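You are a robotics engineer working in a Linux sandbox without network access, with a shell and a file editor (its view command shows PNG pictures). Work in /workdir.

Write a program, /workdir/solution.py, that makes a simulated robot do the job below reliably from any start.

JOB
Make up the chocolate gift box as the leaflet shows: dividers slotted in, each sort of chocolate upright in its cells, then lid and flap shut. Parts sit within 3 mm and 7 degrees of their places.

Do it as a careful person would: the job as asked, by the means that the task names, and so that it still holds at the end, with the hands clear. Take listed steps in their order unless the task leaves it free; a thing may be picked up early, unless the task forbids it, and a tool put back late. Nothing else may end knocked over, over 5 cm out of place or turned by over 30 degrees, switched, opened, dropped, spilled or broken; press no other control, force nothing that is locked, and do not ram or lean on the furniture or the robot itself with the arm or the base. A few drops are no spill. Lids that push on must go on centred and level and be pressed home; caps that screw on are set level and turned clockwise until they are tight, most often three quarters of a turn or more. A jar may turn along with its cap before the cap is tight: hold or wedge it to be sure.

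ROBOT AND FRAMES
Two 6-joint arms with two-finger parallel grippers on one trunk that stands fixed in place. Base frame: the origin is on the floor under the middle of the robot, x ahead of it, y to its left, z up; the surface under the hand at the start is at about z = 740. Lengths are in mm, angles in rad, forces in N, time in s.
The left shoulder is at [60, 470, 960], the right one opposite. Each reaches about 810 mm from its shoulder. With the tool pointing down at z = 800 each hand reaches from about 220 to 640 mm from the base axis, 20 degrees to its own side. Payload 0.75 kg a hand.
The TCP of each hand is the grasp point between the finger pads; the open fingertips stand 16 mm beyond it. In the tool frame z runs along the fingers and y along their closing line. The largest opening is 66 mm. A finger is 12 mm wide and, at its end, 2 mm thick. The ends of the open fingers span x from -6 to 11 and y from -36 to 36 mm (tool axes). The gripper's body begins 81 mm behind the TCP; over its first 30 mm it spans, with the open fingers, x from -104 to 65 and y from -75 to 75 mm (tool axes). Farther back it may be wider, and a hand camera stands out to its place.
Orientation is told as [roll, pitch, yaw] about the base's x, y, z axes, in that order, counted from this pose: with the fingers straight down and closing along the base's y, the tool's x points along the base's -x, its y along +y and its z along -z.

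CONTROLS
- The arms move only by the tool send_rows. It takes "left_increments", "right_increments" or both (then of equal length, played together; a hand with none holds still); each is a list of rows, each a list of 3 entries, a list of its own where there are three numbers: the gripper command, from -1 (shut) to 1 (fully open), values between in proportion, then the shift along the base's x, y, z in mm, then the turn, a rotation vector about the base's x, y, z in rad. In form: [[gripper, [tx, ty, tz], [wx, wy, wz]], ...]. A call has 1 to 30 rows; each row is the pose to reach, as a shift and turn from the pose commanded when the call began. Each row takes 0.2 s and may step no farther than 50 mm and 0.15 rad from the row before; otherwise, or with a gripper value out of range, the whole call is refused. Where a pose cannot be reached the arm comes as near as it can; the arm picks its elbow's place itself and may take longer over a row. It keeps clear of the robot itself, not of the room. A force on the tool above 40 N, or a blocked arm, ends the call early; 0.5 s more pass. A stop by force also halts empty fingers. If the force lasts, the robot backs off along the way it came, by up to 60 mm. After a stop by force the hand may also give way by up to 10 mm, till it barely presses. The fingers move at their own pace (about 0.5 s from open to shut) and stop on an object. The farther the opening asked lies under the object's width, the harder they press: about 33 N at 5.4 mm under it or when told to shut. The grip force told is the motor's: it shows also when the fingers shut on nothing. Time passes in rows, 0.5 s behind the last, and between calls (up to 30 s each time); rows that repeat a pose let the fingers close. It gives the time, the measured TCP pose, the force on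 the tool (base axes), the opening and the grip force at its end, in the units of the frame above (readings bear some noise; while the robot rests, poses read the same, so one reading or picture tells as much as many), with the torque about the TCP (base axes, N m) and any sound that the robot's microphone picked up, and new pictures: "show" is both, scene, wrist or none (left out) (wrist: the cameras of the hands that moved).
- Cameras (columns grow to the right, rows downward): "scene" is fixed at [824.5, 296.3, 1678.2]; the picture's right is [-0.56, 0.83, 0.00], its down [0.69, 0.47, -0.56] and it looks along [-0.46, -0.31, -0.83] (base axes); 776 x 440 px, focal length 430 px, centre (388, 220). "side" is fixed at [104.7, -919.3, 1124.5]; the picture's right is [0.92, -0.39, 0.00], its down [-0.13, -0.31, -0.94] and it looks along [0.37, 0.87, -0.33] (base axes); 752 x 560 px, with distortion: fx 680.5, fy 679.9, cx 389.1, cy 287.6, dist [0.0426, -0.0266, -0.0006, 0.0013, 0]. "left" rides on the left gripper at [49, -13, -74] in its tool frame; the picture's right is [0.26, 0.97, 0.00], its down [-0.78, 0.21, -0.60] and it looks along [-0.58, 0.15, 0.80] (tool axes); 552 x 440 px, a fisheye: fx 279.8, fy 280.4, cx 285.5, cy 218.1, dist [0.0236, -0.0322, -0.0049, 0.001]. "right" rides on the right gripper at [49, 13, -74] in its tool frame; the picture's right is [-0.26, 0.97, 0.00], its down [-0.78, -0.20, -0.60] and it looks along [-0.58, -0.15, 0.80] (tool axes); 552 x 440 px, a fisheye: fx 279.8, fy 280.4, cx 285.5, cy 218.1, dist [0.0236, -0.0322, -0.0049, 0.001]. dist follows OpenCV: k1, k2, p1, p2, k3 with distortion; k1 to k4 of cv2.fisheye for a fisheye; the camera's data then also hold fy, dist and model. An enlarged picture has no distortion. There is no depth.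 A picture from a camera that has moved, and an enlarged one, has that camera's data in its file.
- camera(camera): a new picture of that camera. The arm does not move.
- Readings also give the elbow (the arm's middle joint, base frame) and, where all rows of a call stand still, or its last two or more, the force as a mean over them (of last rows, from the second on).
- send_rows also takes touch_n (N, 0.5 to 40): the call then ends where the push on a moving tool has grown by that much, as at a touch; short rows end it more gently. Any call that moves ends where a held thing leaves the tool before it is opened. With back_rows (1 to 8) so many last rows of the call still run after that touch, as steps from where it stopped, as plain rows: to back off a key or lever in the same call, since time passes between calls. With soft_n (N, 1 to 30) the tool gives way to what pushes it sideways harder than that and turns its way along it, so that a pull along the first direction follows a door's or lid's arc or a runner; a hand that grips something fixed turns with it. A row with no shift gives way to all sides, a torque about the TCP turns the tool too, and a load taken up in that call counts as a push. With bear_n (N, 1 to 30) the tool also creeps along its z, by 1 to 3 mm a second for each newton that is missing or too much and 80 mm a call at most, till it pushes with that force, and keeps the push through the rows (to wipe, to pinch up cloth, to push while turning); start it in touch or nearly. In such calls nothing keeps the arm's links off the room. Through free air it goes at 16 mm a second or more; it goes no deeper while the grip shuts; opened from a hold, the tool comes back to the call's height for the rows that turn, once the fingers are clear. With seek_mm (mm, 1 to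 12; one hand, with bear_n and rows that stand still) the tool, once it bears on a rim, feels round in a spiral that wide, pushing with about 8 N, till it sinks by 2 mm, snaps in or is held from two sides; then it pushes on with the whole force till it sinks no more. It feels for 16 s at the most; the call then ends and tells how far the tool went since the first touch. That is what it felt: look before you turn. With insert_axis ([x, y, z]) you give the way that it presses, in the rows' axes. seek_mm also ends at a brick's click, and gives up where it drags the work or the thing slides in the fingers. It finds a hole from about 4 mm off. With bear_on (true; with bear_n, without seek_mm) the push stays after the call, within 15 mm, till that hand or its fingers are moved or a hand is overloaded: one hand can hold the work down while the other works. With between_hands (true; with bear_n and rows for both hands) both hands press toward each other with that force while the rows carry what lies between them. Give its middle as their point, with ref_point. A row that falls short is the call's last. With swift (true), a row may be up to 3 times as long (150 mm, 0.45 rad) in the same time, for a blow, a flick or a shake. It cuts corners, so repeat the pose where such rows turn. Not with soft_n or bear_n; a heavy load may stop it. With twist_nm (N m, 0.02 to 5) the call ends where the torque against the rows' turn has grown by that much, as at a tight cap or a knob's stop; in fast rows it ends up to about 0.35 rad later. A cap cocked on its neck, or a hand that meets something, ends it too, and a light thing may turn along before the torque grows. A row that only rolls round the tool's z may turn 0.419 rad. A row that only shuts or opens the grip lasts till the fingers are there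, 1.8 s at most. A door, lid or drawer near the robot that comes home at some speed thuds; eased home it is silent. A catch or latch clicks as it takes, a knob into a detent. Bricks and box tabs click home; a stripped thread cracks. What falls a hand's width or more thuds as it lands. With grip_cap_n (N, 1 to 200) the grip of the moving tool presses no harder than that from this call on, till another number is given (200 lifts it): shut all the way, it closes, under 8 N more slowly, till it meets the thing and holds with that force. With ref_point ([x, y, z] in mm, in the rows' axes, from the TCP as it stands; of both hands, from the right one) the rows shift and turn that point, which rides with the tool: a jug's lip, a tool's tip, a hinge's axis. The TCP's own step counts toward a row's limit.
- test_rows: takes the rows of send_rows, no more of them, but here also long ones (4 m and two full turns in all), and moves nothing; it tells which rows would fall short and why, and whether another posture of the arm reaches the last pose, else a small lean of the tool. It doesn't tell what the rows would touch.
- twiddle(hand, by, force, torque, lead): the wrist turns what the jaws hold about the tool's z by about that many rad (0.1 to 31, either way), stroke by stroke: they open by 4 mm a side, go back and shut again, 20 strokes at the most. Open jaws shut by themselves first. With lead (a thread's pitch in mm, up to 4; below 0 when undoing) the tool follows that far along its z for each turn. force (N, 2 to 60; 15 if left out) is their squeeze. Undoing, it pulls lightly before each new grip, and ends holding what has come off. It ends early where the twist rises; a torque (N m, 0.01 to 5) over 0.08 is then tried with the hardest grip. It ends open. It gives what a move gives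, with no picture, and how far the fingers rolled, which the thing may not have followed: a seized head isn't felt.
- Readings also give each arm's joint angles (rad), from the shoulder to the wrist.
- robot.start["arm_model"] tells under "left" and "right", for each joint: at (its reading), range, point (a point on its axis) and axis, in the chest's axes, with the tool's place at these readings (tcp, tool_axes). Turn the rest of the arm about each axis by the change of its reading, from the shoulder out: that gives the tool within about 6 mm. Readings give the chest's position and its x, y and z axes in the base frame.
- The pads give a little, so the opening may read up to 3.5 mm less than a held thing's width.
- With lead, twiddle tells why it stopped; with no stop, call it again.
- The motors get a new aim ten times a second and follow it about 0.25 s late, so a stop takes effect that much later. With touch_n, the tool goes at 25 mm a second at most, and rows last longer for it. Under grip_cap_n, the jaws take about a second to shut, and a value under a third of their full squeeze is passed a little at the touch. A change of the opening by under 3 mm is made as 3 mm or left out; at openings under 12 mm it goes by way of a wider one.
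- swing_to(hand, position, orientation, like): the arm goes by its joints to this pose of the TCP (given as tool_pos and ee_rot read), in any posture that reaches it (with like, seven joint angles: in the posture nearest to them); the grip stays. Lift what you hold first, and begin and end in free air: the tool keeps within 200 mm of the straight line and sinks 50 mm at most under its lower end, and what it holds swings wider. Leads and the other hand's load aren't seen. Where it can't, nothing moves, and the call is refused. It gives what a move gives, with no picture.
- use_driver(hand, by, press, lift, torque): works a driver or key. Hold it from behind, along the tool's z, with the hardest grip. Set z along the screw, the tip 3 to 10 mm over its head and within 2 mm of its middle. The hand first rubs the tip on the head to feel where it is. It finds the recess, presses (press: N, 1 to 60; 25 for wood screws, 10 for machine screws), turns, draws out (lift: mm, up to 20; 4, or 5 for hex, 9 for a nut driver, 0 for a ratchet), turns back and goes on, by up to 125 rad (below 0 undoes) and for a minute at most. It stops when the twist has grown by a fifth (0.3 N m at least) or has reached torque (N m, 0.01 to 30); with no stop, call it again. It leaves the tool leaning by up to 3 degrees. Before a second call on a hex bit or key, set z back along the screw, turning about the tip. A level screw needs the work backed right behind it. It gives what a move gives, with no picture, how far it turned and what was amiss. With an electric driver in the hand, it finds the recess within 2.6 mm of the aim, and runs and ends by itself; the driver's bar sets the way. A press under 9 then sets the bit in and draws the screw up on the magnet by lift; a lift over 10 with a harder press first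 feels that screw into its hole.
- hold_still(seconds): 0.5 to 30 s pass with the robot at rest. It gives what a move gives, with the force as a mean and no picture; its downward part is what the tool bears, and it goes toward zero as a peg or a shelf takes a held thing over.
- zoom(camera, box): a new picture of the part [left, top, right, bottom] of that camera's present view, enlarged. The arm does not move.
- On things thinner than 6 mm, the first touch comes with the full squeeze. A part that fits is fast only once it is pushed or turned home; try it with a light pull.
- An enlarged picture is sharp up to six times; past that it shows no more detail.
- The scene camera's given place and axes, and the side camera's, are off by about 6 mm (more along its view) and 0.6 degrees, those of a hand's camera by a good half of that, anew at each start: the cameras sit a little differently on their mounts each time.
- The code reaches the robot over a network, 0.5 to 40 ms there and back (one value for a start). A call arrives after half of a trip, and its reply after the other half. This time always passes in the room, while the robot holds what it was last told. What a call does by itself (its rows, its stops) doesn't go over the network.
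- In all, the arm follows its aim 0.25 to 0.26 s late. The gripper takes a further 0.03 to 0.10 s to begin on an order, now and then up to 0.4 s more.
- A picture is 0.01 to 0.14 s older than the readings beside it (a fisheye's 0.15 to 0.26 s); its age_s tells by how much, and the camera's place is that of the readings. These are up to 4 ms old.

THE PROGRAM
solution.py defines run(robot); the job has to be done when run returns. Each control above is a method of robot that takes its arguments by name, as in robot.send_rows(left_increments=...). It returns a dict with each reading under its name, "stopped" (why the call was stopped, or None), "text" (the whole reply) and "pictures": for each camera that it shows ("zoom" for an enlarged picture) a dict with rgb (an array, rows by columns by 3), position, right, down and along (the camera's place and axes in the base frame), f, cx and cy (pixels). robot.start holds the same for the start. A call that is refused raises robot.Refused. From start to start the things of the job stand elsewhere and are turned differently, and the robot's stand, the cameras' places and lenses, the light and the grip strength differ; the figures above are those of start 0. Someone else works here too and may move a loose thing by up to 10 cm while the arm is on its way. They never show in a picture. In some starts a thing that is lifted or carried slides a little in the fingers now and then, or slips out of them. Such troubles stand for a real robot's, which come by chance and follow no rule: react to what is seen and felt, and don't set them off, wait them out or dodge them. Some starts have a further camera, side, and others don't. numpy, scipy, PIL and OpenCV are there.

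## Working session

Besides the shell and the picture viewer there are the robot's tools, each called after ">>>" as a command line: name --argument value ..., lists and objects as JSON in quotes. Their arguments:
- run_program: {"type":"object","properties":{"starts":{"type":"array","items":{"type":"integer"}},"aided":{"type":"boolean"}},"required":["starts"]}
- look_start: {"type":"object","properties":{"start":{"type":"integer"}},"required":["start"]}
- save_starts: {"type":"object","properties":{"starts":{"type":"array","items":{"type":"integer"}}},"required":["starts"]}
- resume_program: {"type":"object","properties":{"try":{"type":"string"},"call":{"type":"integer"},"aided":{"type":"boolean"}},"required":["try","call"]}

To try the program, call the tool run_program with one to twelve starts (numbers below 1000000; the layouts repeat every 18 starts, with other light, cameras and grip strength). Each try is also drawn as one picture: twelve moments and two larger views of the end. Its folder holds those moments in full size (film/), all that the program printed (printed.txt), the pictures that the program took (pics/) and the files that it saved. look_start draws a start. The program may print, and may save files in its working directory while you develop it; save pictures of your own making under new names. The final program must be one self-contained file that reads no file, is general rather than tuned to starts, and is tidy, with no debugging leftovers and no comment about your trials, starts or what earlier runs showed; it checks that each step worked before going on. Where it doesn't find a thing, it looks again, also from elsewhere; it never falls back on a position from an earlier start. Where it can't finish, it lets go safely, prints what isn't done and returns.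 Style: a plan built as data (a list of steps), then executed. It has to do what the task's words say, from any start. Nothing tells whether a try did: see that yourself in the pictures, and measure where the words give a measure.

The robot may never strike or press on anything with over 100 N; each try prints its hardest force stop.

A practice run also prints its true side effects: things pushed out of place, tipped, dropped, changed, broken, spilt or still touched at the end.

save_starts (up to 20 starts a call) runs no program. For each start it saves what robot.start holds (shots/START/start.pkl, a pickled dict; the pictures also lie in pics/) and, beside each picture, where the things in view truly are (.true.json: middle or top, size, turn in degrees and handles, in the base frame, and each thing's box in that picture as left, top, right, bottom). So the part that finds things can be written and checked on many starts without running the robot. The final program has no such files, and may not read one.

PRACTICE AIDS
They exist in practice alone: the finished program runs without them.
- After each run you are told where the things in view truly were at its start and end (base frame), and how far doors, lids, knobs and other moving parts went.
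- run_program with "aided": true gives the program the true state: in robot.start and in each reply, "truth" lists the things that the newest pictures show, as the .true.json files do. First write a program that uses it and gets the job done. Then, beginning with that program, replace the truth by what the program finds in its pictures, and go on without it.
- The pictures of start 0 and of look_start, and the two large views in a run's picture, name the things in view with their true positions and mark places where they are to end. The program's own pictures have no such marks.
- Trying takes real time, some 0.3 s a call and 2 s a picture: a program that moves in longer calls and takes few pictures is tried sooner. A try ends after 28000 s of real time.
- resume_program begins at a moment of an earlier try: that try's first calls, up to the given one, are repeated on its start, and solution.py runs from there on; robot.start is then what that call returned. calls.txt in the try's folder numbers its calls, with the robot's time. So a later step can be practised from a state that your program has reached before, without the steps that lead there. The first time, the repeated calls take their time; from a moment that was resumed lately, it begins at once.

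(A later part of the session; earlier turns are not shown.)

```bash
cd /workdir; python3 -c "
import json,pickle,glob
for s in range(18):
    d=pickle.load(open(f'shots/{s}/start.pkl','rb'))
    print('==',s,list(d['pictures'].keys()),d['left_tool_pos'],d['right_tool_pos'],d['pictures']['scene']['position'],d['pictures']['scene']['rgb'].shape,d['pictures']['scene']['f'], d['chest position'], d['arm_model']['left']['point'][1],d['arm_model']['right']['point'][1])
    seen={}
    for f in glob.glob(f'shots/{s}/pics/*.true.json'):
        for t in json.load(open(f))['things']:
            seen[(t['name'],tuple(t['centre']))]=t
    for k in sorted(seen):
        t=seen[k]
        print('   ',t['name'],t['centre'],t['size'],t['yaw'],t['tilt'],{a:b for a,b in t.items() if a not in('name','centre','size','yaw','tilt','box','foot_top_z')} or '')
"
```

```text
== 0 ['scene', 'right', 'left', 'side'] [283.1, 60.0, 1068.1] [432.5, -251.5, 994.2] [ 824.5  296.3 1678.2] (440, 776, 3) 430.0 [0.0, 0.1, 960.0] [60.0, 470.0, 0.0] [60.0, -470.0, 0.0]
    chocolate gift box [475.0, 34.0, 757.0] [174.0, 133.0, 35.0] -80.0 0 
    foiled chocolate [296.0, -467.0, 753.0] [27.0, 27.0, 27.0] 146.0 90 
    foiled chocolate [310.0, -347.0, 753.0] [27.0, 27.0, 27.0] 58.0 0 
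    foiled chocolate [636.0, -387.0, 753.0] [27.0, 27.0, 27.0] -88.0 90 
    long divider [491.0, 326.0, 766.0] [167.0, 3.0, 22.0] -93.0 0 
    long divider [532.0, 323.0, 766.0] [167.0, 3.0, 22.0] -93.0 0 
    nut chocolate [278.0, -242.0, 752.0] [27.0, 27.0, 24.0] -123.0 180 
    nut chocolate [426.0, -252.0, 767.0] [27.0, 27.0, 24.0] -105.0 0 
    nut chocolate [491.0, -343.0, 767.0] [27.0, 27.0, 24.0] 0.0 0 
    nut chocolate [575.0, -321.0, 752.0] [27.0, 27.0, 24.0] 78.0 0 
    short divider [365.0, 332.0, 766.0] [126.0, 3.0, 22.0] -93.0 0 
    short divider [407.0, 330.0, 766.0] [126.0, 3.0, 22.0] -93.0 0 
    short divider [449.0, 328.0, 766.0] [126.0, 3.0, 22.0] -93.0 0 
    star chocolate [287.0, -111.0, 752.0] [27.0, 27.0, 25.0] 23.0 180 
    star chocolate [382.0, -315.0, 767.0] [27.0, 27.0, 25.0] 129.0 0 
    star chocolate [476.0, -288.0, 767.0] [27.0, 27.0, 25.0] 47.0 0 
== 1 ['scene', 'right', 'left', 'side'] [329.2, 129.0, 1011.0] [444.8, -295.2, 999.7] [-159.8 -345.9 1627.2] (440, 776, 3) 479.7 [-0.2, 0.1, 960.0] [60.0, 470.0, 0.0] [60.0, -470.0, 0.0]
    chocolate gift box [395.0, 68.0, 757.0] [174.0, 133.0, 35.0] 39.0 0 
    foiled chocolate [294.0, -334.0, 768.0] [27.0, 27.0, 27.0] -4.0 0 
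    foiled chocolate [388.0, -277.0, 768.0] [27.0, 27.0, 27.0] -32.0 0 
    foiled chocolate [469.0, -172.0, 768.0] [27.0, 27.0, 27.0] -134.0 0 
    long divider [447.0, 334.0, 766.0] [167.0, 3.0, 22.0] -87.0 0 
    long divider [489.0, 336.0, 766.0] [167.0, 3.0, 22.0] -87.0 0 
    nut chocolate [250.0, -331.0, 752.0] [27.0, 27.0, 24.0] -154.0 0 
    nut chocolate [266.0, -160.0, 753.0] [27.0, 27.0, 24.0] 89.0 90 
    nut chocolate [436.0, -376.0, 753.0] [27.0, 27.0, 24.0] 179.0 90 
    nut chocolate [443.0, -249.0, 767.0] [27.0, 27.0, 24.0] -56.0 0 
    short divider [321.0, 326.0, 766.0] [126.0, 3.0, 22.0] -87.0 0 
    short divider [363.0, 329.0, 766.0] [126.0, 3.0, 22.0] -87.0 0 
    short divider [405.0, 331.0, 766.0] [126.0, 3.0, 22.0] -87.0 0 
    star chocolate [291.0, -282.0, 767.0] [27.0, 27.0, 25.0] -54.0 0 
    star chocolate [324.0, -105.0, 767.0] [27.0, 27.0, 25.0] -47.0 0 
    star chocolate [509.0, -328.0, 767.0] [27.0, 27.0, 25.0] 39.0 0 
== 2 ['scene', 'right', 'left', 'side'] [351.0, 226.5, 1012.1] [342.9, -82.1, 1025.4] [  107.1 -1346.2  1718.2] (440, 776, 3) 604.4 [-0.2, -0.1, 959.9] [60.0, 470.0, 0.0] [60.0, -470.0, 0.0]
    chocolate gift box [465.0, 182.0, 757.0] [174.0, 133.0, 35.0] -119.0 0 
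    foiled chocolate [324.0, -217.0, 753.0] [27.0, 27.0, 27.0] 24.0 0 
    foiled chocolate [406.0, -118.0, 768.0] [27.0, 27.0, 27.0] 59.0 0 
    foiled chocolate [489.0, -71.0, 768.0] [27.0, 27.0, 27.0] 70.0 0 
    long divider [488.0, 449.0, 766.0] [167.0, 3.0, 22.0] -96.0 0 
    long divider [530.0, 445.0, 766.0] [167.0, 3.0, 22.0] -96.0 0 
    nut chocolate [413.0, 87.0, 752.0] [27.0, 27.0, 24.0] -65.0 180 
    nut chocolate [456.0, -149.0, 767.0] [27.0, 27.0, 24.0] 44.0 0 
    nut chocolate [468.0, -206.0, 767.0] [27.0, 27.0, 24.0] 131.0 0 
    nut chocolate [514.0, -27.0, 767.0] [27.0, 27.0, 24.0] -90.0 0 
    short divider [363.0, 462.0, 766.0] [126.0, 3.0, 22.0] -96.0 0 
    short divider [405.0, 458.0, 766.0] [126.0, 3.0, 22.0] -96.0 0 
    short divider [446.0, 454.0, 766.0] [126.0, 3.0, 22.0] -96.0 0 
    star chocolate [300.0, -144.0, 753.0] [27.0, 27.0, 25.0] -91.0 96 
    star chocolate [361.0, -31.0, 767.0] [27.0, 27.0, 25.0] -15.0 0 
    star chocolate [584.0, -181.0, 752.0] [27.0, 27.0, 25.0] 72.0 0 
== 3 ['scene', 'right', 'left', 'side'] [348.8, 53.8, 1030.1] [345.4, -294.5, 1001.2] [ 860.4 -630.  1527.9] (440, 776, 3) 466.5 [-0.2, -0.1, 960.1] [60.0, 470.0, 0.0] [60.0, -470.0, 0.0]
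    chocolate gift box [481.0, 5.0, 757.0] [174.0, 133.0, 35.0] 111.0 0 
    foiled chocolate [367.0, -311.0, 753.0] [27.0, 27.0, 27.0] 113.0 0 
    foiled chocolate [397.0, -148.0, 768.0] [27.0, 27.0, 27.0] -178.0 0 
    foiled chocolate [558.0, -252.0, 768.0] [27.0, 27.0, 27.0] -48.0 0 
    long divider [552.0, 268.0, 766.0] [167.0, 3.0, 22.0] -92.0 0 
    long divider [594.0, 266.0, 766.0] [167.0, 3.0, 22.0] -92.0 0 
    nut chocolate [360.0, -411.0, 752.0] [27.0, 27.0, 24.0] 116.0 0 
    nut chocolate [440.0, -241.0, 767.0] [27.0, 27.0, 24.0] -76.0 0 
    nut chocolate [479.0, -350.0, 767.0] [27.0, 27.0, 24.0] 162.0 0 
    nut chocolate [618.0, -432.0, 753.0] [27.0, 27.0, 24.0] -163.0 90 
    short divider [426.0, 272.0, 766.0] [126.0, 3.0, 22.0] -92.0 0 
    short divider [468.0, 271.0, 766.0] [126.0, 3.0, 22.0] -92.0 0 
    short divider [510.0, 269.0, 766.0] [126.0, 3.0, 22.0] -92.0 0 
    star chocolate [446.0, -157.0, 767.0] [27.0, 27.0, 25.0] -104.0 0 
    star chocolate [499.0, -271.0, 767.0] [27.0, 27.0, 25.0] 63.0 0 
    star chocolate [650.0, -240.0, 753.0] [27.0, 27.0, 25.0] 105.0 96 
== 4 ['scene', 'right', 'left', 'side'] [329.6, 128.0, 1029.8] [298.2, -744.4, 1065.4] [  833.7 -1180.1  1813.1] (440, 776, 3) 604.4 [-0.0, -0.1, 959.9] [60.0, 470.0, 0.0] [60.0, -470.0, 0.0]
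    chocolate gift box [446.0, 55.0, 757.0] [174.0, 133.0, 35.0] -23.0 0 
    foiled chocolate [403.0, -204.0, 768.0] [27.0, 27.0, 27.0] -19.0 0 
    foiled chocolate [474.0, -302.0, 768.0] [27.0, 27.0, 27.0] -90.0 0 
    foiled chocolate [614.0, -243.0, 768.0] [27.0, 27.0, 27.0] -171.0 0 
    long divider [538.0, 371.0, 766.0] [167.0, 3.0, 22.0] -106.0 0 
    long divider [578.0, 360.0, 766.0] [167.0, 3.0, 22.0] -106.0 0 
    nut chocolate [349.0, -356.0, 752.0] [27.0, 27.0, 24.0] -25.0 0 
    nut chocolate [532.0, -109.0, 767.0] [27.0, 27.0, 24.0] 79.0 0 
    nut chocolate [543.0, -291.0, 767.0] [27.0, 27.0, 24.0] -3.0 0 
    nut chocolate [618.0, -92.0, 767.0] [27.0, 27.0, 24.0] -173.0 0 
    short divider [416.0, 405.0, 766.0] [126.0, 3.0, 22.0] -106.0 0 
    short divider [457.0, 393.0, 766.0] [126.0, 3.0, 22.0] -106.0 0 
    short divider [497.0, 382.0, 766.0] [126.0, 3.0, 22.0] -106.0 0 
    star chocolate [362.0, -267.0, 752.0] [27.0, 27.0, 25.0] 88.0 0 
    star chocolate [423.0, -310.0, 767.0] [27.0, 27.0, 25.0] 119.0 0 
    star chocolate [477.0, -86.0, 767.0] [27.0, 27.0, 25.0] -133.0 0 
== 5 ['scene', 'right', 'left', 'side'] [341.6, 88.0, 1017.2] [355.5, -219.9, 1063.0] [ 726.5  513.8 1592.9] (440, 776, 3) 414.5 [0.0, 0.1, 959.9] [60.0, 470.0, 0.0] [60.0, -470.0, 0.0]
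    chocolate gift box [409.0, 64.0, 757.0] [174.0, 133.0, 35.0] 6.0 0 
    foiled chocolate [262.0, -239.0, 754.0] [27.0, 27.0, 27.0] -71.0 90 
    foiled chocolate [440.0, -304.0, 768.0] [27.0, 27.0, 27.0] 71.0 0 
    foiled chocolate [587.0, -279.0, 753.0] [27.0, 27.0, 27.0] 91.0 90 
    long divider [495.0, 316.0, 766.0] [167.0, 3.0, 22.0] -103.0 0 
    long divider [536.0, 306.0, 766.0] [167.0, 3.0, 22.0] -103.0 0 
    nut chocolate [295.0, -311.0, 752.0] [27.0, 27.0, 24.0] 32.0 0 
    nut chocolate [436.0, -205.0, 767.0] [27.0, 27.0, 24.0] 81.0 0 
    nut chocolate [450.0, -79.0, 752.0] [27.0, 27.0, 24.0] 46.0 180 
    nut chocolate [507.0, -328.0, 767.0] [27.0, 27.0, 24.0] 24.0 0 
    short divider [373.0, 344.0, 766.0] [126.0, 3.0, 22.0] -103.0 0 
    short divider [414.0, 335.0, 766.0] [126.0, 3.0, 22.0] -103.0 0 
    short divider [454.0, 325.0, 766.0] [126.0, 3.0, 22.0] -103.0 0 
    star chocolate [318.0, -400.0, 752.0] [27.0, 27.0, 25.0] 163.0 0 
    star chocolate [512.0, -239.0, 767.0] [27.0, 27.0, 25.0] -91.0 0 
    star chocolate [606.0, -355.0, 753.0] [27.0, 27.0, 25.0] -92.0 96 
== 6 ['scene', 'right', 'left', 'side'] [348.0, 54.7, 995.0] [381.5, -313.9, 1068.2] [ 688.9 -558.  1586.8] (440, 776, 3) 434.6 [0.0, -0.2, 960.0] [60.0, 470.0, 0.0] [60.0, -470.0, 0.0]
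    chocolate gift box [401.0, 5.0, 757.0] [174.0, 133.0, 35.0] -65.0 0 
    foiled chocolate [272.0, -275.0, 753.0] [27.0, 27.0, 27.0] 86.0 90 
    foiled chocolate [400.0, -363.0, 768.0] [27.0, 27.0, 27.0] -90.0 0 
    foiled chocolate [464.0, -363.0, 768.0] [27.0, 27.0, 27.0] -90.0 0 
    long divider [440.0, 286.0, 766.0] [167.0, 3.0, 22.0] -83.0 0 
    long divider [482.0, 292.0, 766.0] [167.0, 3.0, 22.0] -83.0 0 
    nut chocolate [267.0, -371.0, 752.0] [27.0, 27.0, 24.0] -47.0 0 
    nut chocolate [389.0, -443.0, 753.0] [27.0, 27.0, 24.0] 178.0 90 
    nut chocolate [397.0, -309.0, 767.0] [27.0, 27.0, 24.0] 155.0 0 
    nut chocolate [501.0, -136.0, 767.0] [27.0, 27.0, 24.0] 123.0 0 
    short divider [315.0, 270.0, 766.0] [126.0, 3.0, 22.0] -83.0 0 
    short divider [357.0, 276.0, 766.0] [126.0, 3.0, 22.0] -83.0 0 
    short divider [398.0, 281.0, 766.0] [126.0, 3.0, 22.0] -83.0 0 
    star chocolate [405.0, -240.0, 767.0] [27.0, 27.0, 25.0] 1.0 0 
    star chocolate [445.0, -285.0, 767.0] [27.0, 27.0, 25.0] -167.0 0 
    star chocolate [508.0, -322.0, 767.0] [27.0, 27.0, 25.0] 17.0 0 
== 7 ['scene', 'right', 'left', 'side'] [351.7, 31.8, 996.8] [355.0, -318.4, 1051.4] [ 724.1 -470.1 1675.3] (440, 776, 3) 461.9 [-0.1, 0.1, 959.9] [60.0, 470.0, 0.0] [60.0, -470.0, 0.0]
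    chocolate gift box [411.0, 27.0, 757.0] [174.0, 133.0, 35.0] -92.0 0 
    foiled chocolate [314.0, -336.0, 753.0] [27.0, 27.0, 27.0] 82.0 0 
    foiled chocolate [531.0, -444.0, 754.0] [27.0, 27.0, 27.0] 176.0 90 
    foiled chocolate [596.0, -358.0, 753.0] [27.0, 27.0, 27.0] -90.0 90 
    long divider [501.0, 318.0, 766.0] [167.0, 3.0, 22.0] -66.0 0 
    long divider [539.0, 335.0, 766.0] [167.0, 3.0, 22.0] -66.0 0 
    nut chocolate [355.0, -286.0, 767.0] [27.0, 27.0, 24.0] -92.0 0 
    nut chocolate [413.0, -217.0, 767.0] [27.0, 27.0, 24.0] -102.0 0 
    nut chocolate [520.0, -357.0, 767.0] [27.0, 27.0, 24.0] 107.0 0 
    nut chocolate [559.0, -180.0, 767.0] [27.0, 27.0, 24.0] 143.0 0 
    short divider [386.0, 267.0, 766.0] [126.0, 3.0, 22.0] -66.0 0 
    short divider [424.0, 284.0, 766.0] [126.0, 3.0, 22.0] -66.0 0 
    short divider [463.0, 301.0, 766.0] [126.0, 3.0, 22.0] -66.0 0 
    star chocolate [366.0, -371.0, 767.0] [27.0, 27.0, 25.0] 128.0 0 
    star chocolate [458.0, -298.0, 767.0] [27.0, 27.0, 25.0] -93.0 0 
    star chocolate [488.0, -63.0, 752.0] [27.0, 27.0, 25.0] -157.0 180 
== 8 ['scene', 'right', 'left', 'side'] [331.8, 123.6, 1019.6] [317.6, -154.7, 1057.7] [ 873.1  432.1 1647.8] (440, 776, 3) 512.5 [0.0, 0.2, 960.0] [60.0, 470.0, 0.0] [60.0, -470.0, 0.0]
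    chocolate gift box [402.0, 124.0, 757.0] [174.0, 133.0, 35.0] 48.0 0 
    foiled chocolate [320.0, -257.0, 753.0] [27.0, 27.0, 27.0] -32.0 0 
    foiled chocolate [508.0, -94.0, 768.0] [27.0, 27.0, 27.0] -161.0 0 
    foiled chocolate [587.0, -210.0, 753.0] [27.0, 27.0, 27.0] 63.0 0 
    long divider [487.0, 442.0, 766.0] [167.0, 3.0, 22.0] -84.0 0 
    long divider [529.0, 446.0, 766.0] [167.0, 3.0, 22.0] -84.0 0 
    nut chocolate [403.0, -7.0, 753.0] [27.0, 27.0, 24.0] 7.0 90 
    nut chocolate [548.0, -148.0, 767.0] [27.0, 27.0, 24.0] -82.0 0 
    nut chocolate [558.0, -77.0, 767.0] [27.0, 27.0, 24.0] 38.0 0 
    nut chocolate [576.0, -263.0, 752.0] [27.0, 27.0, 24.0] 145.0 0 
    short divider [361.0, 429.0, 766.0] [126.0, 3.0, 22.0] -84.0 0 
    short divider [403.0, 433.0, 766.0] [126.0, 3.0, 22.0] -84.0 0 
    short divider [445.0, 437.0, 766.0] [126.0, 3.0, 22.0] -84.0 0 
    star chocolate [468.0, -234.0, 767.0] [27.0, 27.0, 25.0] 12.0 0 
    star chocolate [475.0, -347.0, 753.0] [27.0, 27.0, 25.0] 175.0 96 
    star chocolate [531.0, -261.0, 767.0] [27.0, 27.0, 25.0] -179.0 0 
== 9 ['scene', 'right', 'left', 'side'] [315.1, 162.3, 1063.6] [333.3, -115.1, 1000.8] [ -132.9 -1075.   1963.3] (440, 776, 3) 604.4 [0.0, 0.0, 960.0] [60.0, 470.0, 0.0] [60.0, -470.0, 0.0]
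    chocolate gift box [515.0, 105.0, 757.0] [174.0, 133.0, 35.0] 83.0 0 
    foiled chocolate [500.0, -154.0, 768.0] [27.0, 27.0, 27.0] -139.0 0 
    foiled chocolate [558.0, -163.0, 768.0] [27.0, 27.0, 27.0] -166.0 0 
    foiled chocolate [571.0, -265.0, 768.0] [27.0, 27.0, 27.0] -106.0 0 
    long divider [540.0, 420.0, 766.0] [167.0, 3.0, 22.0] -96.0 0 
    long divider [582.0, 415.0, 766.0] [167.0, 3.0, 22.0] -96.0 0 
    nut chocolate [387.0, -12.0, 754.0] [27.0, 27.0, 24.0] 180.0 90 
    nut chocolate [403.0, -230.0, 767.0] [27.0, 27.0, 24.0] 145.0 0 
    nut chocolate [484.0, -53.0, 767.0] [27.0, 27.0, 24.0] -37.0 0 
    nut chocolate [633.0, -173.0, 752.0] [27.0, 27.0, 24.0] -94.0 0 
    short divider [415.0, 433.0, 766.0] [126.0, 3.0, 22.0] -96.0 0 
    short divider [457.0, 429.0, 766.0] [126.0, 3.0, 22.0] -96.0 0 
    short divider [499.0, 424.0, 766.0] [126.0, 3.0, 22.0] -96.0 0 
    star chocolate [352.0, -258.0, 752.0] [27.0, 27.0, 25.0] 110.0 0 
    star chocolate [433.0, -154.0, 767.0] [27.0, 27.0, 25.0] -87.0 0 
    star chocolate [670.0, -247.0, 752.0] [27.0, 27.0, 25.0] -110.0 180 
== 10 ['scene', 'right', 'left', 'side'] [339.6, 97.8, 994.9] [301.0, -186.0, 1083.1] [-140.2 -231.4 1630.2] (440, 776, 3) 537.7 [0.1, 0.0, 960.0] [60.0, 470.0, 0.0] [60.0, -470.0, 0.0]
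    chocolate gift box [432.0, 30.0, 757.0] [174.0, 133.0, 35.0] 27.0 0 
    foiled chocolate [386.0, -392.0, 768.0] [27.0, 27.0, 27.0] 56.0 0 
    foiled chocolate [483.0, -372.0, 768.0] [27.0, 27.0, 27.0] -180.0 0 
    foiled chocolate [508.0, -224.0, 768.0] [27.0, 27.0, 27.0] 177.0 0 
    long divider [501.0, 341.0, 766.0] [167.0, 3.0, 22.0] -89.0 0 
    long divider [543.0, 342.0, 766.0] [167.0, 3.0, 22.0] -89.0 0 
    nut chocolate [345.0, -296.0, 767.0] [27.0, 27.0, 24.0] 11.0 0 
    nut chocolate [442.0, -178.0, 767.0] [27.0, 27.0, 24.0] 42.0 0 
    nut chocolate [593.0, -279.0, 753.0] [27.0, 27.0, 24.0] -94.0 90 
    nut chocolate [604.0, -155.0, 753.0] [27.0, 27.0, 24.0] 89.0 90 
    short divider [375.0, 339.0, 766.0] [126.0, 3.0, 22.0] -89.0 0 
    short divider [417.0, 340.0, 766.0] [126.0, 3.0, 22.0] -89.0 0 
    short divider [459.0, 340.0, 766.0] [126.0, 3.0, 22.0] -89.0 0 
    star chocolate [292.0, -288.0, 752.0] [27.0, 27.0, 25.0] -83.0 0 
    star chocolate [392.0, -144.0, 767.0] [27.0, 27.0, 25.0] -89.0 0 
    star chocolate [533.0, -324.0, 767.0] [27.0, 27.0, 25.0] -126.0 0 
== 11 ['scene', 'right', 'left', 'side'] [322.4, 147.5, 1059.6] [265.4, -114.9, 1066.4] [-562.4 -467.2 1528.6] (440, 776, 3) 604.4 [-0.1, 0.2, 959.9] [60.0, 470.0, 0.0] [60.0, -470.0, 0.0]
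    chocolate gift box [411.0, 86.0, 757.0] [174.0, 133.0, 35.0] 77.0 0 
    foiled chocolate [450.0, -189.0, 768.0] [27.0, 27.0, 27.0] -90.0 0 
    foiled chocolate [559.0, -308.0, 768.0] [27.0, 27.0, 27.0] 162.0 0 
    foiled chocolate [582.0, -252.0, 753.0] [27.0, 27.0, 27.0] -74.0 0 
    long divider [500.0, 347.0, 766.0] [167.0, 3.0, 22.0] -96.0 0 
    long divider [542.0, 342.0, 766.0] [167.0, 3.0, 22.0] -96.0 0 
    nut chocolate [305.0, -329.0, 753.0] [27.0, 27.0, 24.0] 91.0 90 
    nut chocolate [315.0, -276.0, 753.0] [27.0, 27.0, 24.0] -88.0 90 
    nut chocolate [347.0, -182.0, 767.0] [27.0, 27.0, 24.0] -21.0 0 
    nut chocolate [495.0, -138.0, 767.0] [27.0, 27.0, 24.0] 126.0 0 
    short divider [375.0, 360.0, 766.0] [126.0, 3.0, 22.0] -96.0 0 
    short divider [417.0, 356.0, 766.0] [126.0, 3.0, 22.0] -96.0 0 
    short divider [459.0, 351.0, 766.0] [126.0, 3.0, 22.0] -96.0 0 
    star chocolate [379.0, -306.0, 767.0] [27.0, 27.0, 25.0] -10.0 0 
    star chocolate [534.0, -235.0, 767.0] [27.0, 27.0, 25.0] -178.0 0 
    star chocolate [618.0, -84.0, 752.0] [27.0, 27.0, 25.0] 46.0 180 
== 12 ['scene', 'right', 'left', 'side'] [346.0, 66.3, 992.5] [395.1, -269.1, 981.8] [ 747.1 -598.2 1560.1] (440, 776, 3) 446.0 [-0.1, -0.1, 960.1] [60.0, 470.0, 0.0] [60.0, -470.0, 0.0]
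    chocolate gift box [407.0, 43.0, 757.0] [174.0, 133.0, 35.0] 33.0 0 
    foiled chocolate [301.0, -182.0, 754.0] [27.0, 27.0, 27.0] 90.0 90 
    foiled chocolate [452.0, -295.0, 768.0] [27.0, 27.0, 27.0] -123.0 0 
    foiled chocolate [559.0, -332.0, 768.0] [27.0, 27.0, 27.0] -92.0 0 
    long divider [501.0, 337.0, 766.0] [167.0, 3.0, 22.0] -99.0 0 
    long divider [542.0, 330.0, 766.0] [167.0, 3.0, 22.0] -99.0 0 
    nut chocolate [321.0, -374.0, 752.0] [27.0, 27.0, 24.0] -16.0 0 
    nut chocolate [377.0, -308.0, 767.0] [27.0, 27.0, 24.0] -60.0 0 
    nut chocolate [404.0, -104.0, 753.0] [27.0, 27.0, 24.0] 179.0 90 
    nut chocolate [596.0, -200.0, 753.0] [27.0, 27.0, 24.0] 95.0 90 
    short divider [377.0, 357.0, 766.0] [126.0, 3.0, 22.0] -99.0 0 
    short divider [418.0, 350.0, 766.0] [126.0, 3.0, 22.0] -99.0 0 
    short divider [460.0, 343.0, 766.0] [126.0, 3.0, 22.0] -99.0 0 
    star chocolate [293.0, -325.0, 753.0] [27.0, 27.0, 25.0] -95.0 96 
    star chocolate [476.0, -452.0, 753.0] [27.0, 27.0, 25.0] 11.0 96 
    star chocolate [506.0, -319.0, 767.0] [27.0, 27.0, 25.0] 27.0 0 
== 13 ['scene', 'right', 'left', 'side'] [281.8, 68.1, 1073.2] [349.5, -228.4, 1008.0] [ 626.1 -559.3 1592. ] (440, 776, 3) 423.9 [0.1, 0.2, 959.9] [60.0, 470.0, 0.0] [60.0, -470.0, 0.0]
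    chocolate gift box [368.0, 20.0, 757.0] [174.0, 133.0, 35.0] -40.0 0 
    foiled chocolate [400.0, -239.0, 768.0] [27.0, 27.0, 27.0] -90.0 0 
    foiled chocolate [453.0, -377.0, 768.0] [27.0, 27.0, 27.0] -163.0 0 
    foiled chocolate [538.0, -362.0, 753.0] [27.0, 27.0, 27.0] -89.0 90 
    long divider [452.0, 320.0, 766.0] [167.0, 3.0, 22.0] -84.0 0 
    long divider [494.0, 324.0, 766.0] [167.0, 3.0, 22.0] -84.0 0 
    nut chocolate [350.0, -396.0, 767.0] [27.0, 27.0, 24.0] -146.0 0 
    nut chocolate [382.0, -295.0, 767.0] [27.0, 27.0, 24.0] -98.0 0 
    nut chocolate [464.0, -177.0, 767.0] [27.0, 27.0, 24.0] -90.0 0 
    nut chocolate [539.0, -231.0, 753.0] [27.0, 27.0, 24.0] -90.0 90 
    short divider [327.0, 307.0, 766.0] [126.0, 3.0, 22.0] -84.0 0 
    short divider [368.0, 311.0, 766.0] [126.0, 3.0, 22.0] -84.0 0 
    short divider [410.0, 315.0, 766.0] [126.0, 3.0, 22.0] -84.0 0 
    star chocolate [262.0, -364.0, 753.0] [27.0, 27.0, 25.0] -99.0 96 
    star chocolate [272.0, -287.0, 752.0] [27.0, 27.0, 25.0] -108.0 0 
    star chocolate [299.0, -198.0, 767.0] [27.0, 27.0, 25.0] -169.0 0 
== 14 ['scene', 'right', 'left', 'side'] [284.4, 55.4, 1077.9] [368.9, -291.9, 985.2] [ 639.7 -854.1 1821. ] (440, 776, 3) 597.3 [0.0, -0.0, 960.1] [60.0, 470.0, 0.0] [60.0, -470.0, 0.0]
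    chocolate gift box [423.0, 37.0, 757.0] [174.0, 133.0, 35.0] -113.0 0 
    foiled chocolate [412.0, -253.0, 768.0] [27.0, 27.0, 27.0] -12.0 0 
    foiled chocolate [443.0, -398.0, 768.0] [27.0, 27.0, 27.0] 88.0 0 
    foiled chocolate [590.0, -358.0, 753.0] [27.0, 27.0, 27.0] 75.0 0 
    long divider [499.0, 306.0, 766.0] [167.0, 3.0, 22.0] -94.0 0 
    long divider [541.0, 303.0, 766.0] [167.0, 3.0, 22.0] -94.0 0 
    nut chocolate [293.0, -301.0, 752.0] [27.0, 27.0, 24.0] 165.0 0 
    nut chocolate [341.0, -115.0, 753.0] [27.0, 27.0, 24.0] 4.0 90 
    nut chocolate [459.0, -297.0, 767.0] [27.0, 27.0, 24.0] -107.0 0 
    nut chocolate [518.0, -165.0, 767.0] [27.0, 27.0, 24.0] -38.0 0 
    short divider [373.0, 315.0, 766.0] [126.0, 3.0, 22.0] -94.0 0 
    short divider [415.0, 312.0, 766.0] [126.0, 3.0, 22.0] -94.0 0 
    short divider [457.0, 309.0, 766.0] [126.0, 3.0, 22.0] -94.0 0 
    star chocolate [292.0, -402.0, 753.0] [27.0, 27.0, 25.0] 96.0 96 
    star chocolate [391.0, -149.0, 767.0] [27.0, 27.0, 25.0] -146.0 0 
    star chocolate [400.0, -345.0, 767.0] [27.0, 27.0, 25.0] 149.0 0 
== 15 ['scene', 'right', 'left', 'side'] [341.5, 89.7, 1012.6] [347.6, -232.3, 1065.8] [-135.   -21.2 1490.3] (440, 776, 3) 268.7 [-0.0, 0.0, 960.0] [60.0, 470.0, 0.0] [60.0, -470.0, 0.0]
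    chocolate gift box [398.0, 46.0, 757.0] [174.0, 133.0, 35.0] -166.0 0 
    foiled chocolate [272.0, -361.0, 753.0] [27.0, 27.0, 27.0] 172.0 0 
    foiled chocolate [380.0, -390.0, 753.0] [27.0, 27.0, 27.0] -178.0 90 
    foiled chocolate [507.0, -320.0, 768.0] [27.0, 27.0, 27.0] -20.0 0 
    long divider [443.0, 337.0, 766.0] [167.0, 3.0, 22.0] -91.0 0 
    long divider [485.0, 337.0, 766.0] [167.0, 3.0, 22.0] -91.0 0 
    nut chocolate [388.0, -182.0, 767.0] [27.0, 27.0, 24.0] 57.0 0 
    nut chocolate [407.0, -309.0, 767.0] [27.0, 27.0, 24.0] -127.0 0 
    nut chocolate [427.0, -32.0, 752.0] [27.0, 27.0, 24.0] -87.0 180 
    nut chocolate [540.0, -249.0, 752.0] [27.0, 27.0, 24.0] -1.0 0 
    short divider [317.0, 339.0, 766.0] [126.0, 3.0, 22.0] -91.0 0 
    short divider [359.0, 338.0, 766.0] [126.0, 3.0, 22.0] -91.0 0 
    short divider [401.0, 338.0, 766.0] [126.0, 3.0, 22.0] -91.0 0 
    star chocolate [325.0, -221.0, 767.0] [27.0, 27.0, 25.0] 53.0 0 
    star chocolate [336.0, -127.0, 767.0] [27.0, 27.0, 25.0] -90.0 0 
    star chocolate [458.0, -232.0, 767.0] [27.0, 27.0, 25.0] 12.0 0 
== 16 ['scene', 'right', 'left', 'side'] [273.1, 95.6, 1069.1] [316.4, -158.0, 1067.5] [ 851.2 -872.1 1653.1] (440, 776, 3) 604.4 [-0.0, -0.1, 960.1] [60.0, 470.0, 0.0] [60.0, -470.0, 0.0]
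    chocolate gift box [394.0, 142.0, 757.0] [174.0, 133.0, 35.0] 110.0 0 
    foiled chocolate [464.0, -214.0, 768.0] [27.0, 27.0, 27.0] -143.0 0 
    foiled chocolate [470.0, -132.0, 768.0] [27.0, 27.0, 27.0] -94.0 0 
    foiled chocolate [576.0, -261.0, 753.0] [27.0, 27.0, 27.0] -5.0 0 
    long divider [496.0, 420.0, 766.0] [167.0, 3.0, 22.0] -81.0 0 
    long divider [537.0, 427.0, 766.0] [167.0, 3.0, 22.0] -81.0 0 
    nut chocolate [383.0, -302.0, 767.0] [27.0, 27.0, 24.0] -73.0 0 
    nut chocolate [390.0, 10.0, 753.0] [27.0, 27.0, 24.0] 2.0 90 
    nut chocolate [526.0, -260.0, 767.0] [27.0, 27.0, 24.0] 20.0 0 
    nut chocolate [563.0, -20.0, 753.0] [27.0, 27.0, 24.0] 3.0 90 
    short divider [371.0, 401.0, 766.0] [126.0, 3.0, 22.0] -81.0 0 
    short divider [413.0, 407.0, 766.0] [126.0, 3.0, 22.0] -81.0 0 
    short divider [454.0, 414.0, 766.0] [126.0, 3.0, 22.0] -81.0 0 
    star chocolate [311.0, -344.0, 753.0] [27.0, 27.0, 25.0] -34.0 96 
    star chocolate [344.0, -69.0, 767.0] [27.0, 27.0, 25.0] -137.0 0 
    star chocolate [604.0, -187.0, 753.0] [27.0, 27.0, 25.0] -85.0 96 
== 17 ['scene', 'right', 'left', 'side'] [280.1, 73.1, 1061.4] [352.5, -223.6, 1004.8] [ 799.1  376.8 1625.6] (440, 776, 3) 492.9 [-0.2, 0.0, 960.0] [60.0, 470.0, 0.0] [60.0, -470.0, 0.0]
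    chocolate gift box [384.0, 78.0, 757.0] [174.0, 133.0, 35.0] -71.0 0 
    foiled chocolate [236.0, -133.0, 753.0] [27.0, 27.0, 27.0] 135.0 180 
    foiled chocolate [453.0, -270.0, 768.0] [27.0, 27.0, 27.0] 88.0 0 
    foiled chocolate [528.0, -190.0, 753.0] [27.0, 27.0, 27.0] 8.0 0 
    long divider [449.0, 361.0, 766.0] [167.0, 3.0, 22.0] -100.0 0 
    long divider [490.0, 353.0, 766.0] [167.0, 3.0, 22.0] -100.0 0 
    nut chocolate [417.0, -178.0, 767.0] [27.0, 27.0, 24.0] -8.0 0 
    nut chocolate [490.0, -328.0, 767.0] [27.0, 27.0, 24.0] 161.0 0 
    nut chocolate [505.0, -100.0, 767.0] [27.0, 27.0, 24.0] -132.0 0 
    nut chocolate [584.0, -268.0, 752.0] [27.0, 27.0, 24.0] -10.0 180 
    short divider [325.0, 384.0, 766.0] [126.0, 3.0, 22.0] -100.0 0 
    short divider [366.0, 376.0, 766.0] [126.0, 3.0, 22.0] -100.0 0 
    short divider [407.0, 369.0, 766.0] [126.0, 3.0, 22.0] -100.0 0 
    star chocolate [272.0, -248.0, 752.0] [27.0, 27.0, 25.0] 118.0 0 
    star chocolate [360.0, -254.0, 767.0] [27.0, 27.0, 25.0] 119.0 0 
    star chocolate [427.0, -44.0, 753.0] [27.0, 27.0, 25.0] 16.0 96 
```

```bash
cd /workdir; mkdir -p v; python3 -c "
import pickle,numpy as np,cv2
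for k in range(3):
    ims=[]
    for s in range(6*k,6*k+6):
        d=pickle.load(open(f'shots/{s}/start.pkl','rb'))
        im=d['pictures']['scene']['rgb'][:,:,::-1].copy()
        im=cv2.resize(im,(776,440))
        cv2.putText(im,str(s),(10,30),0,1,(0,0,255),2)
        ims.append(im)
    cv2.imwrite(f'v/sc{k}.png',np.vstack([np.hstack(ims[i:i+2]) for i in (0,2,4)]))
"
```

```text
(no output)
```

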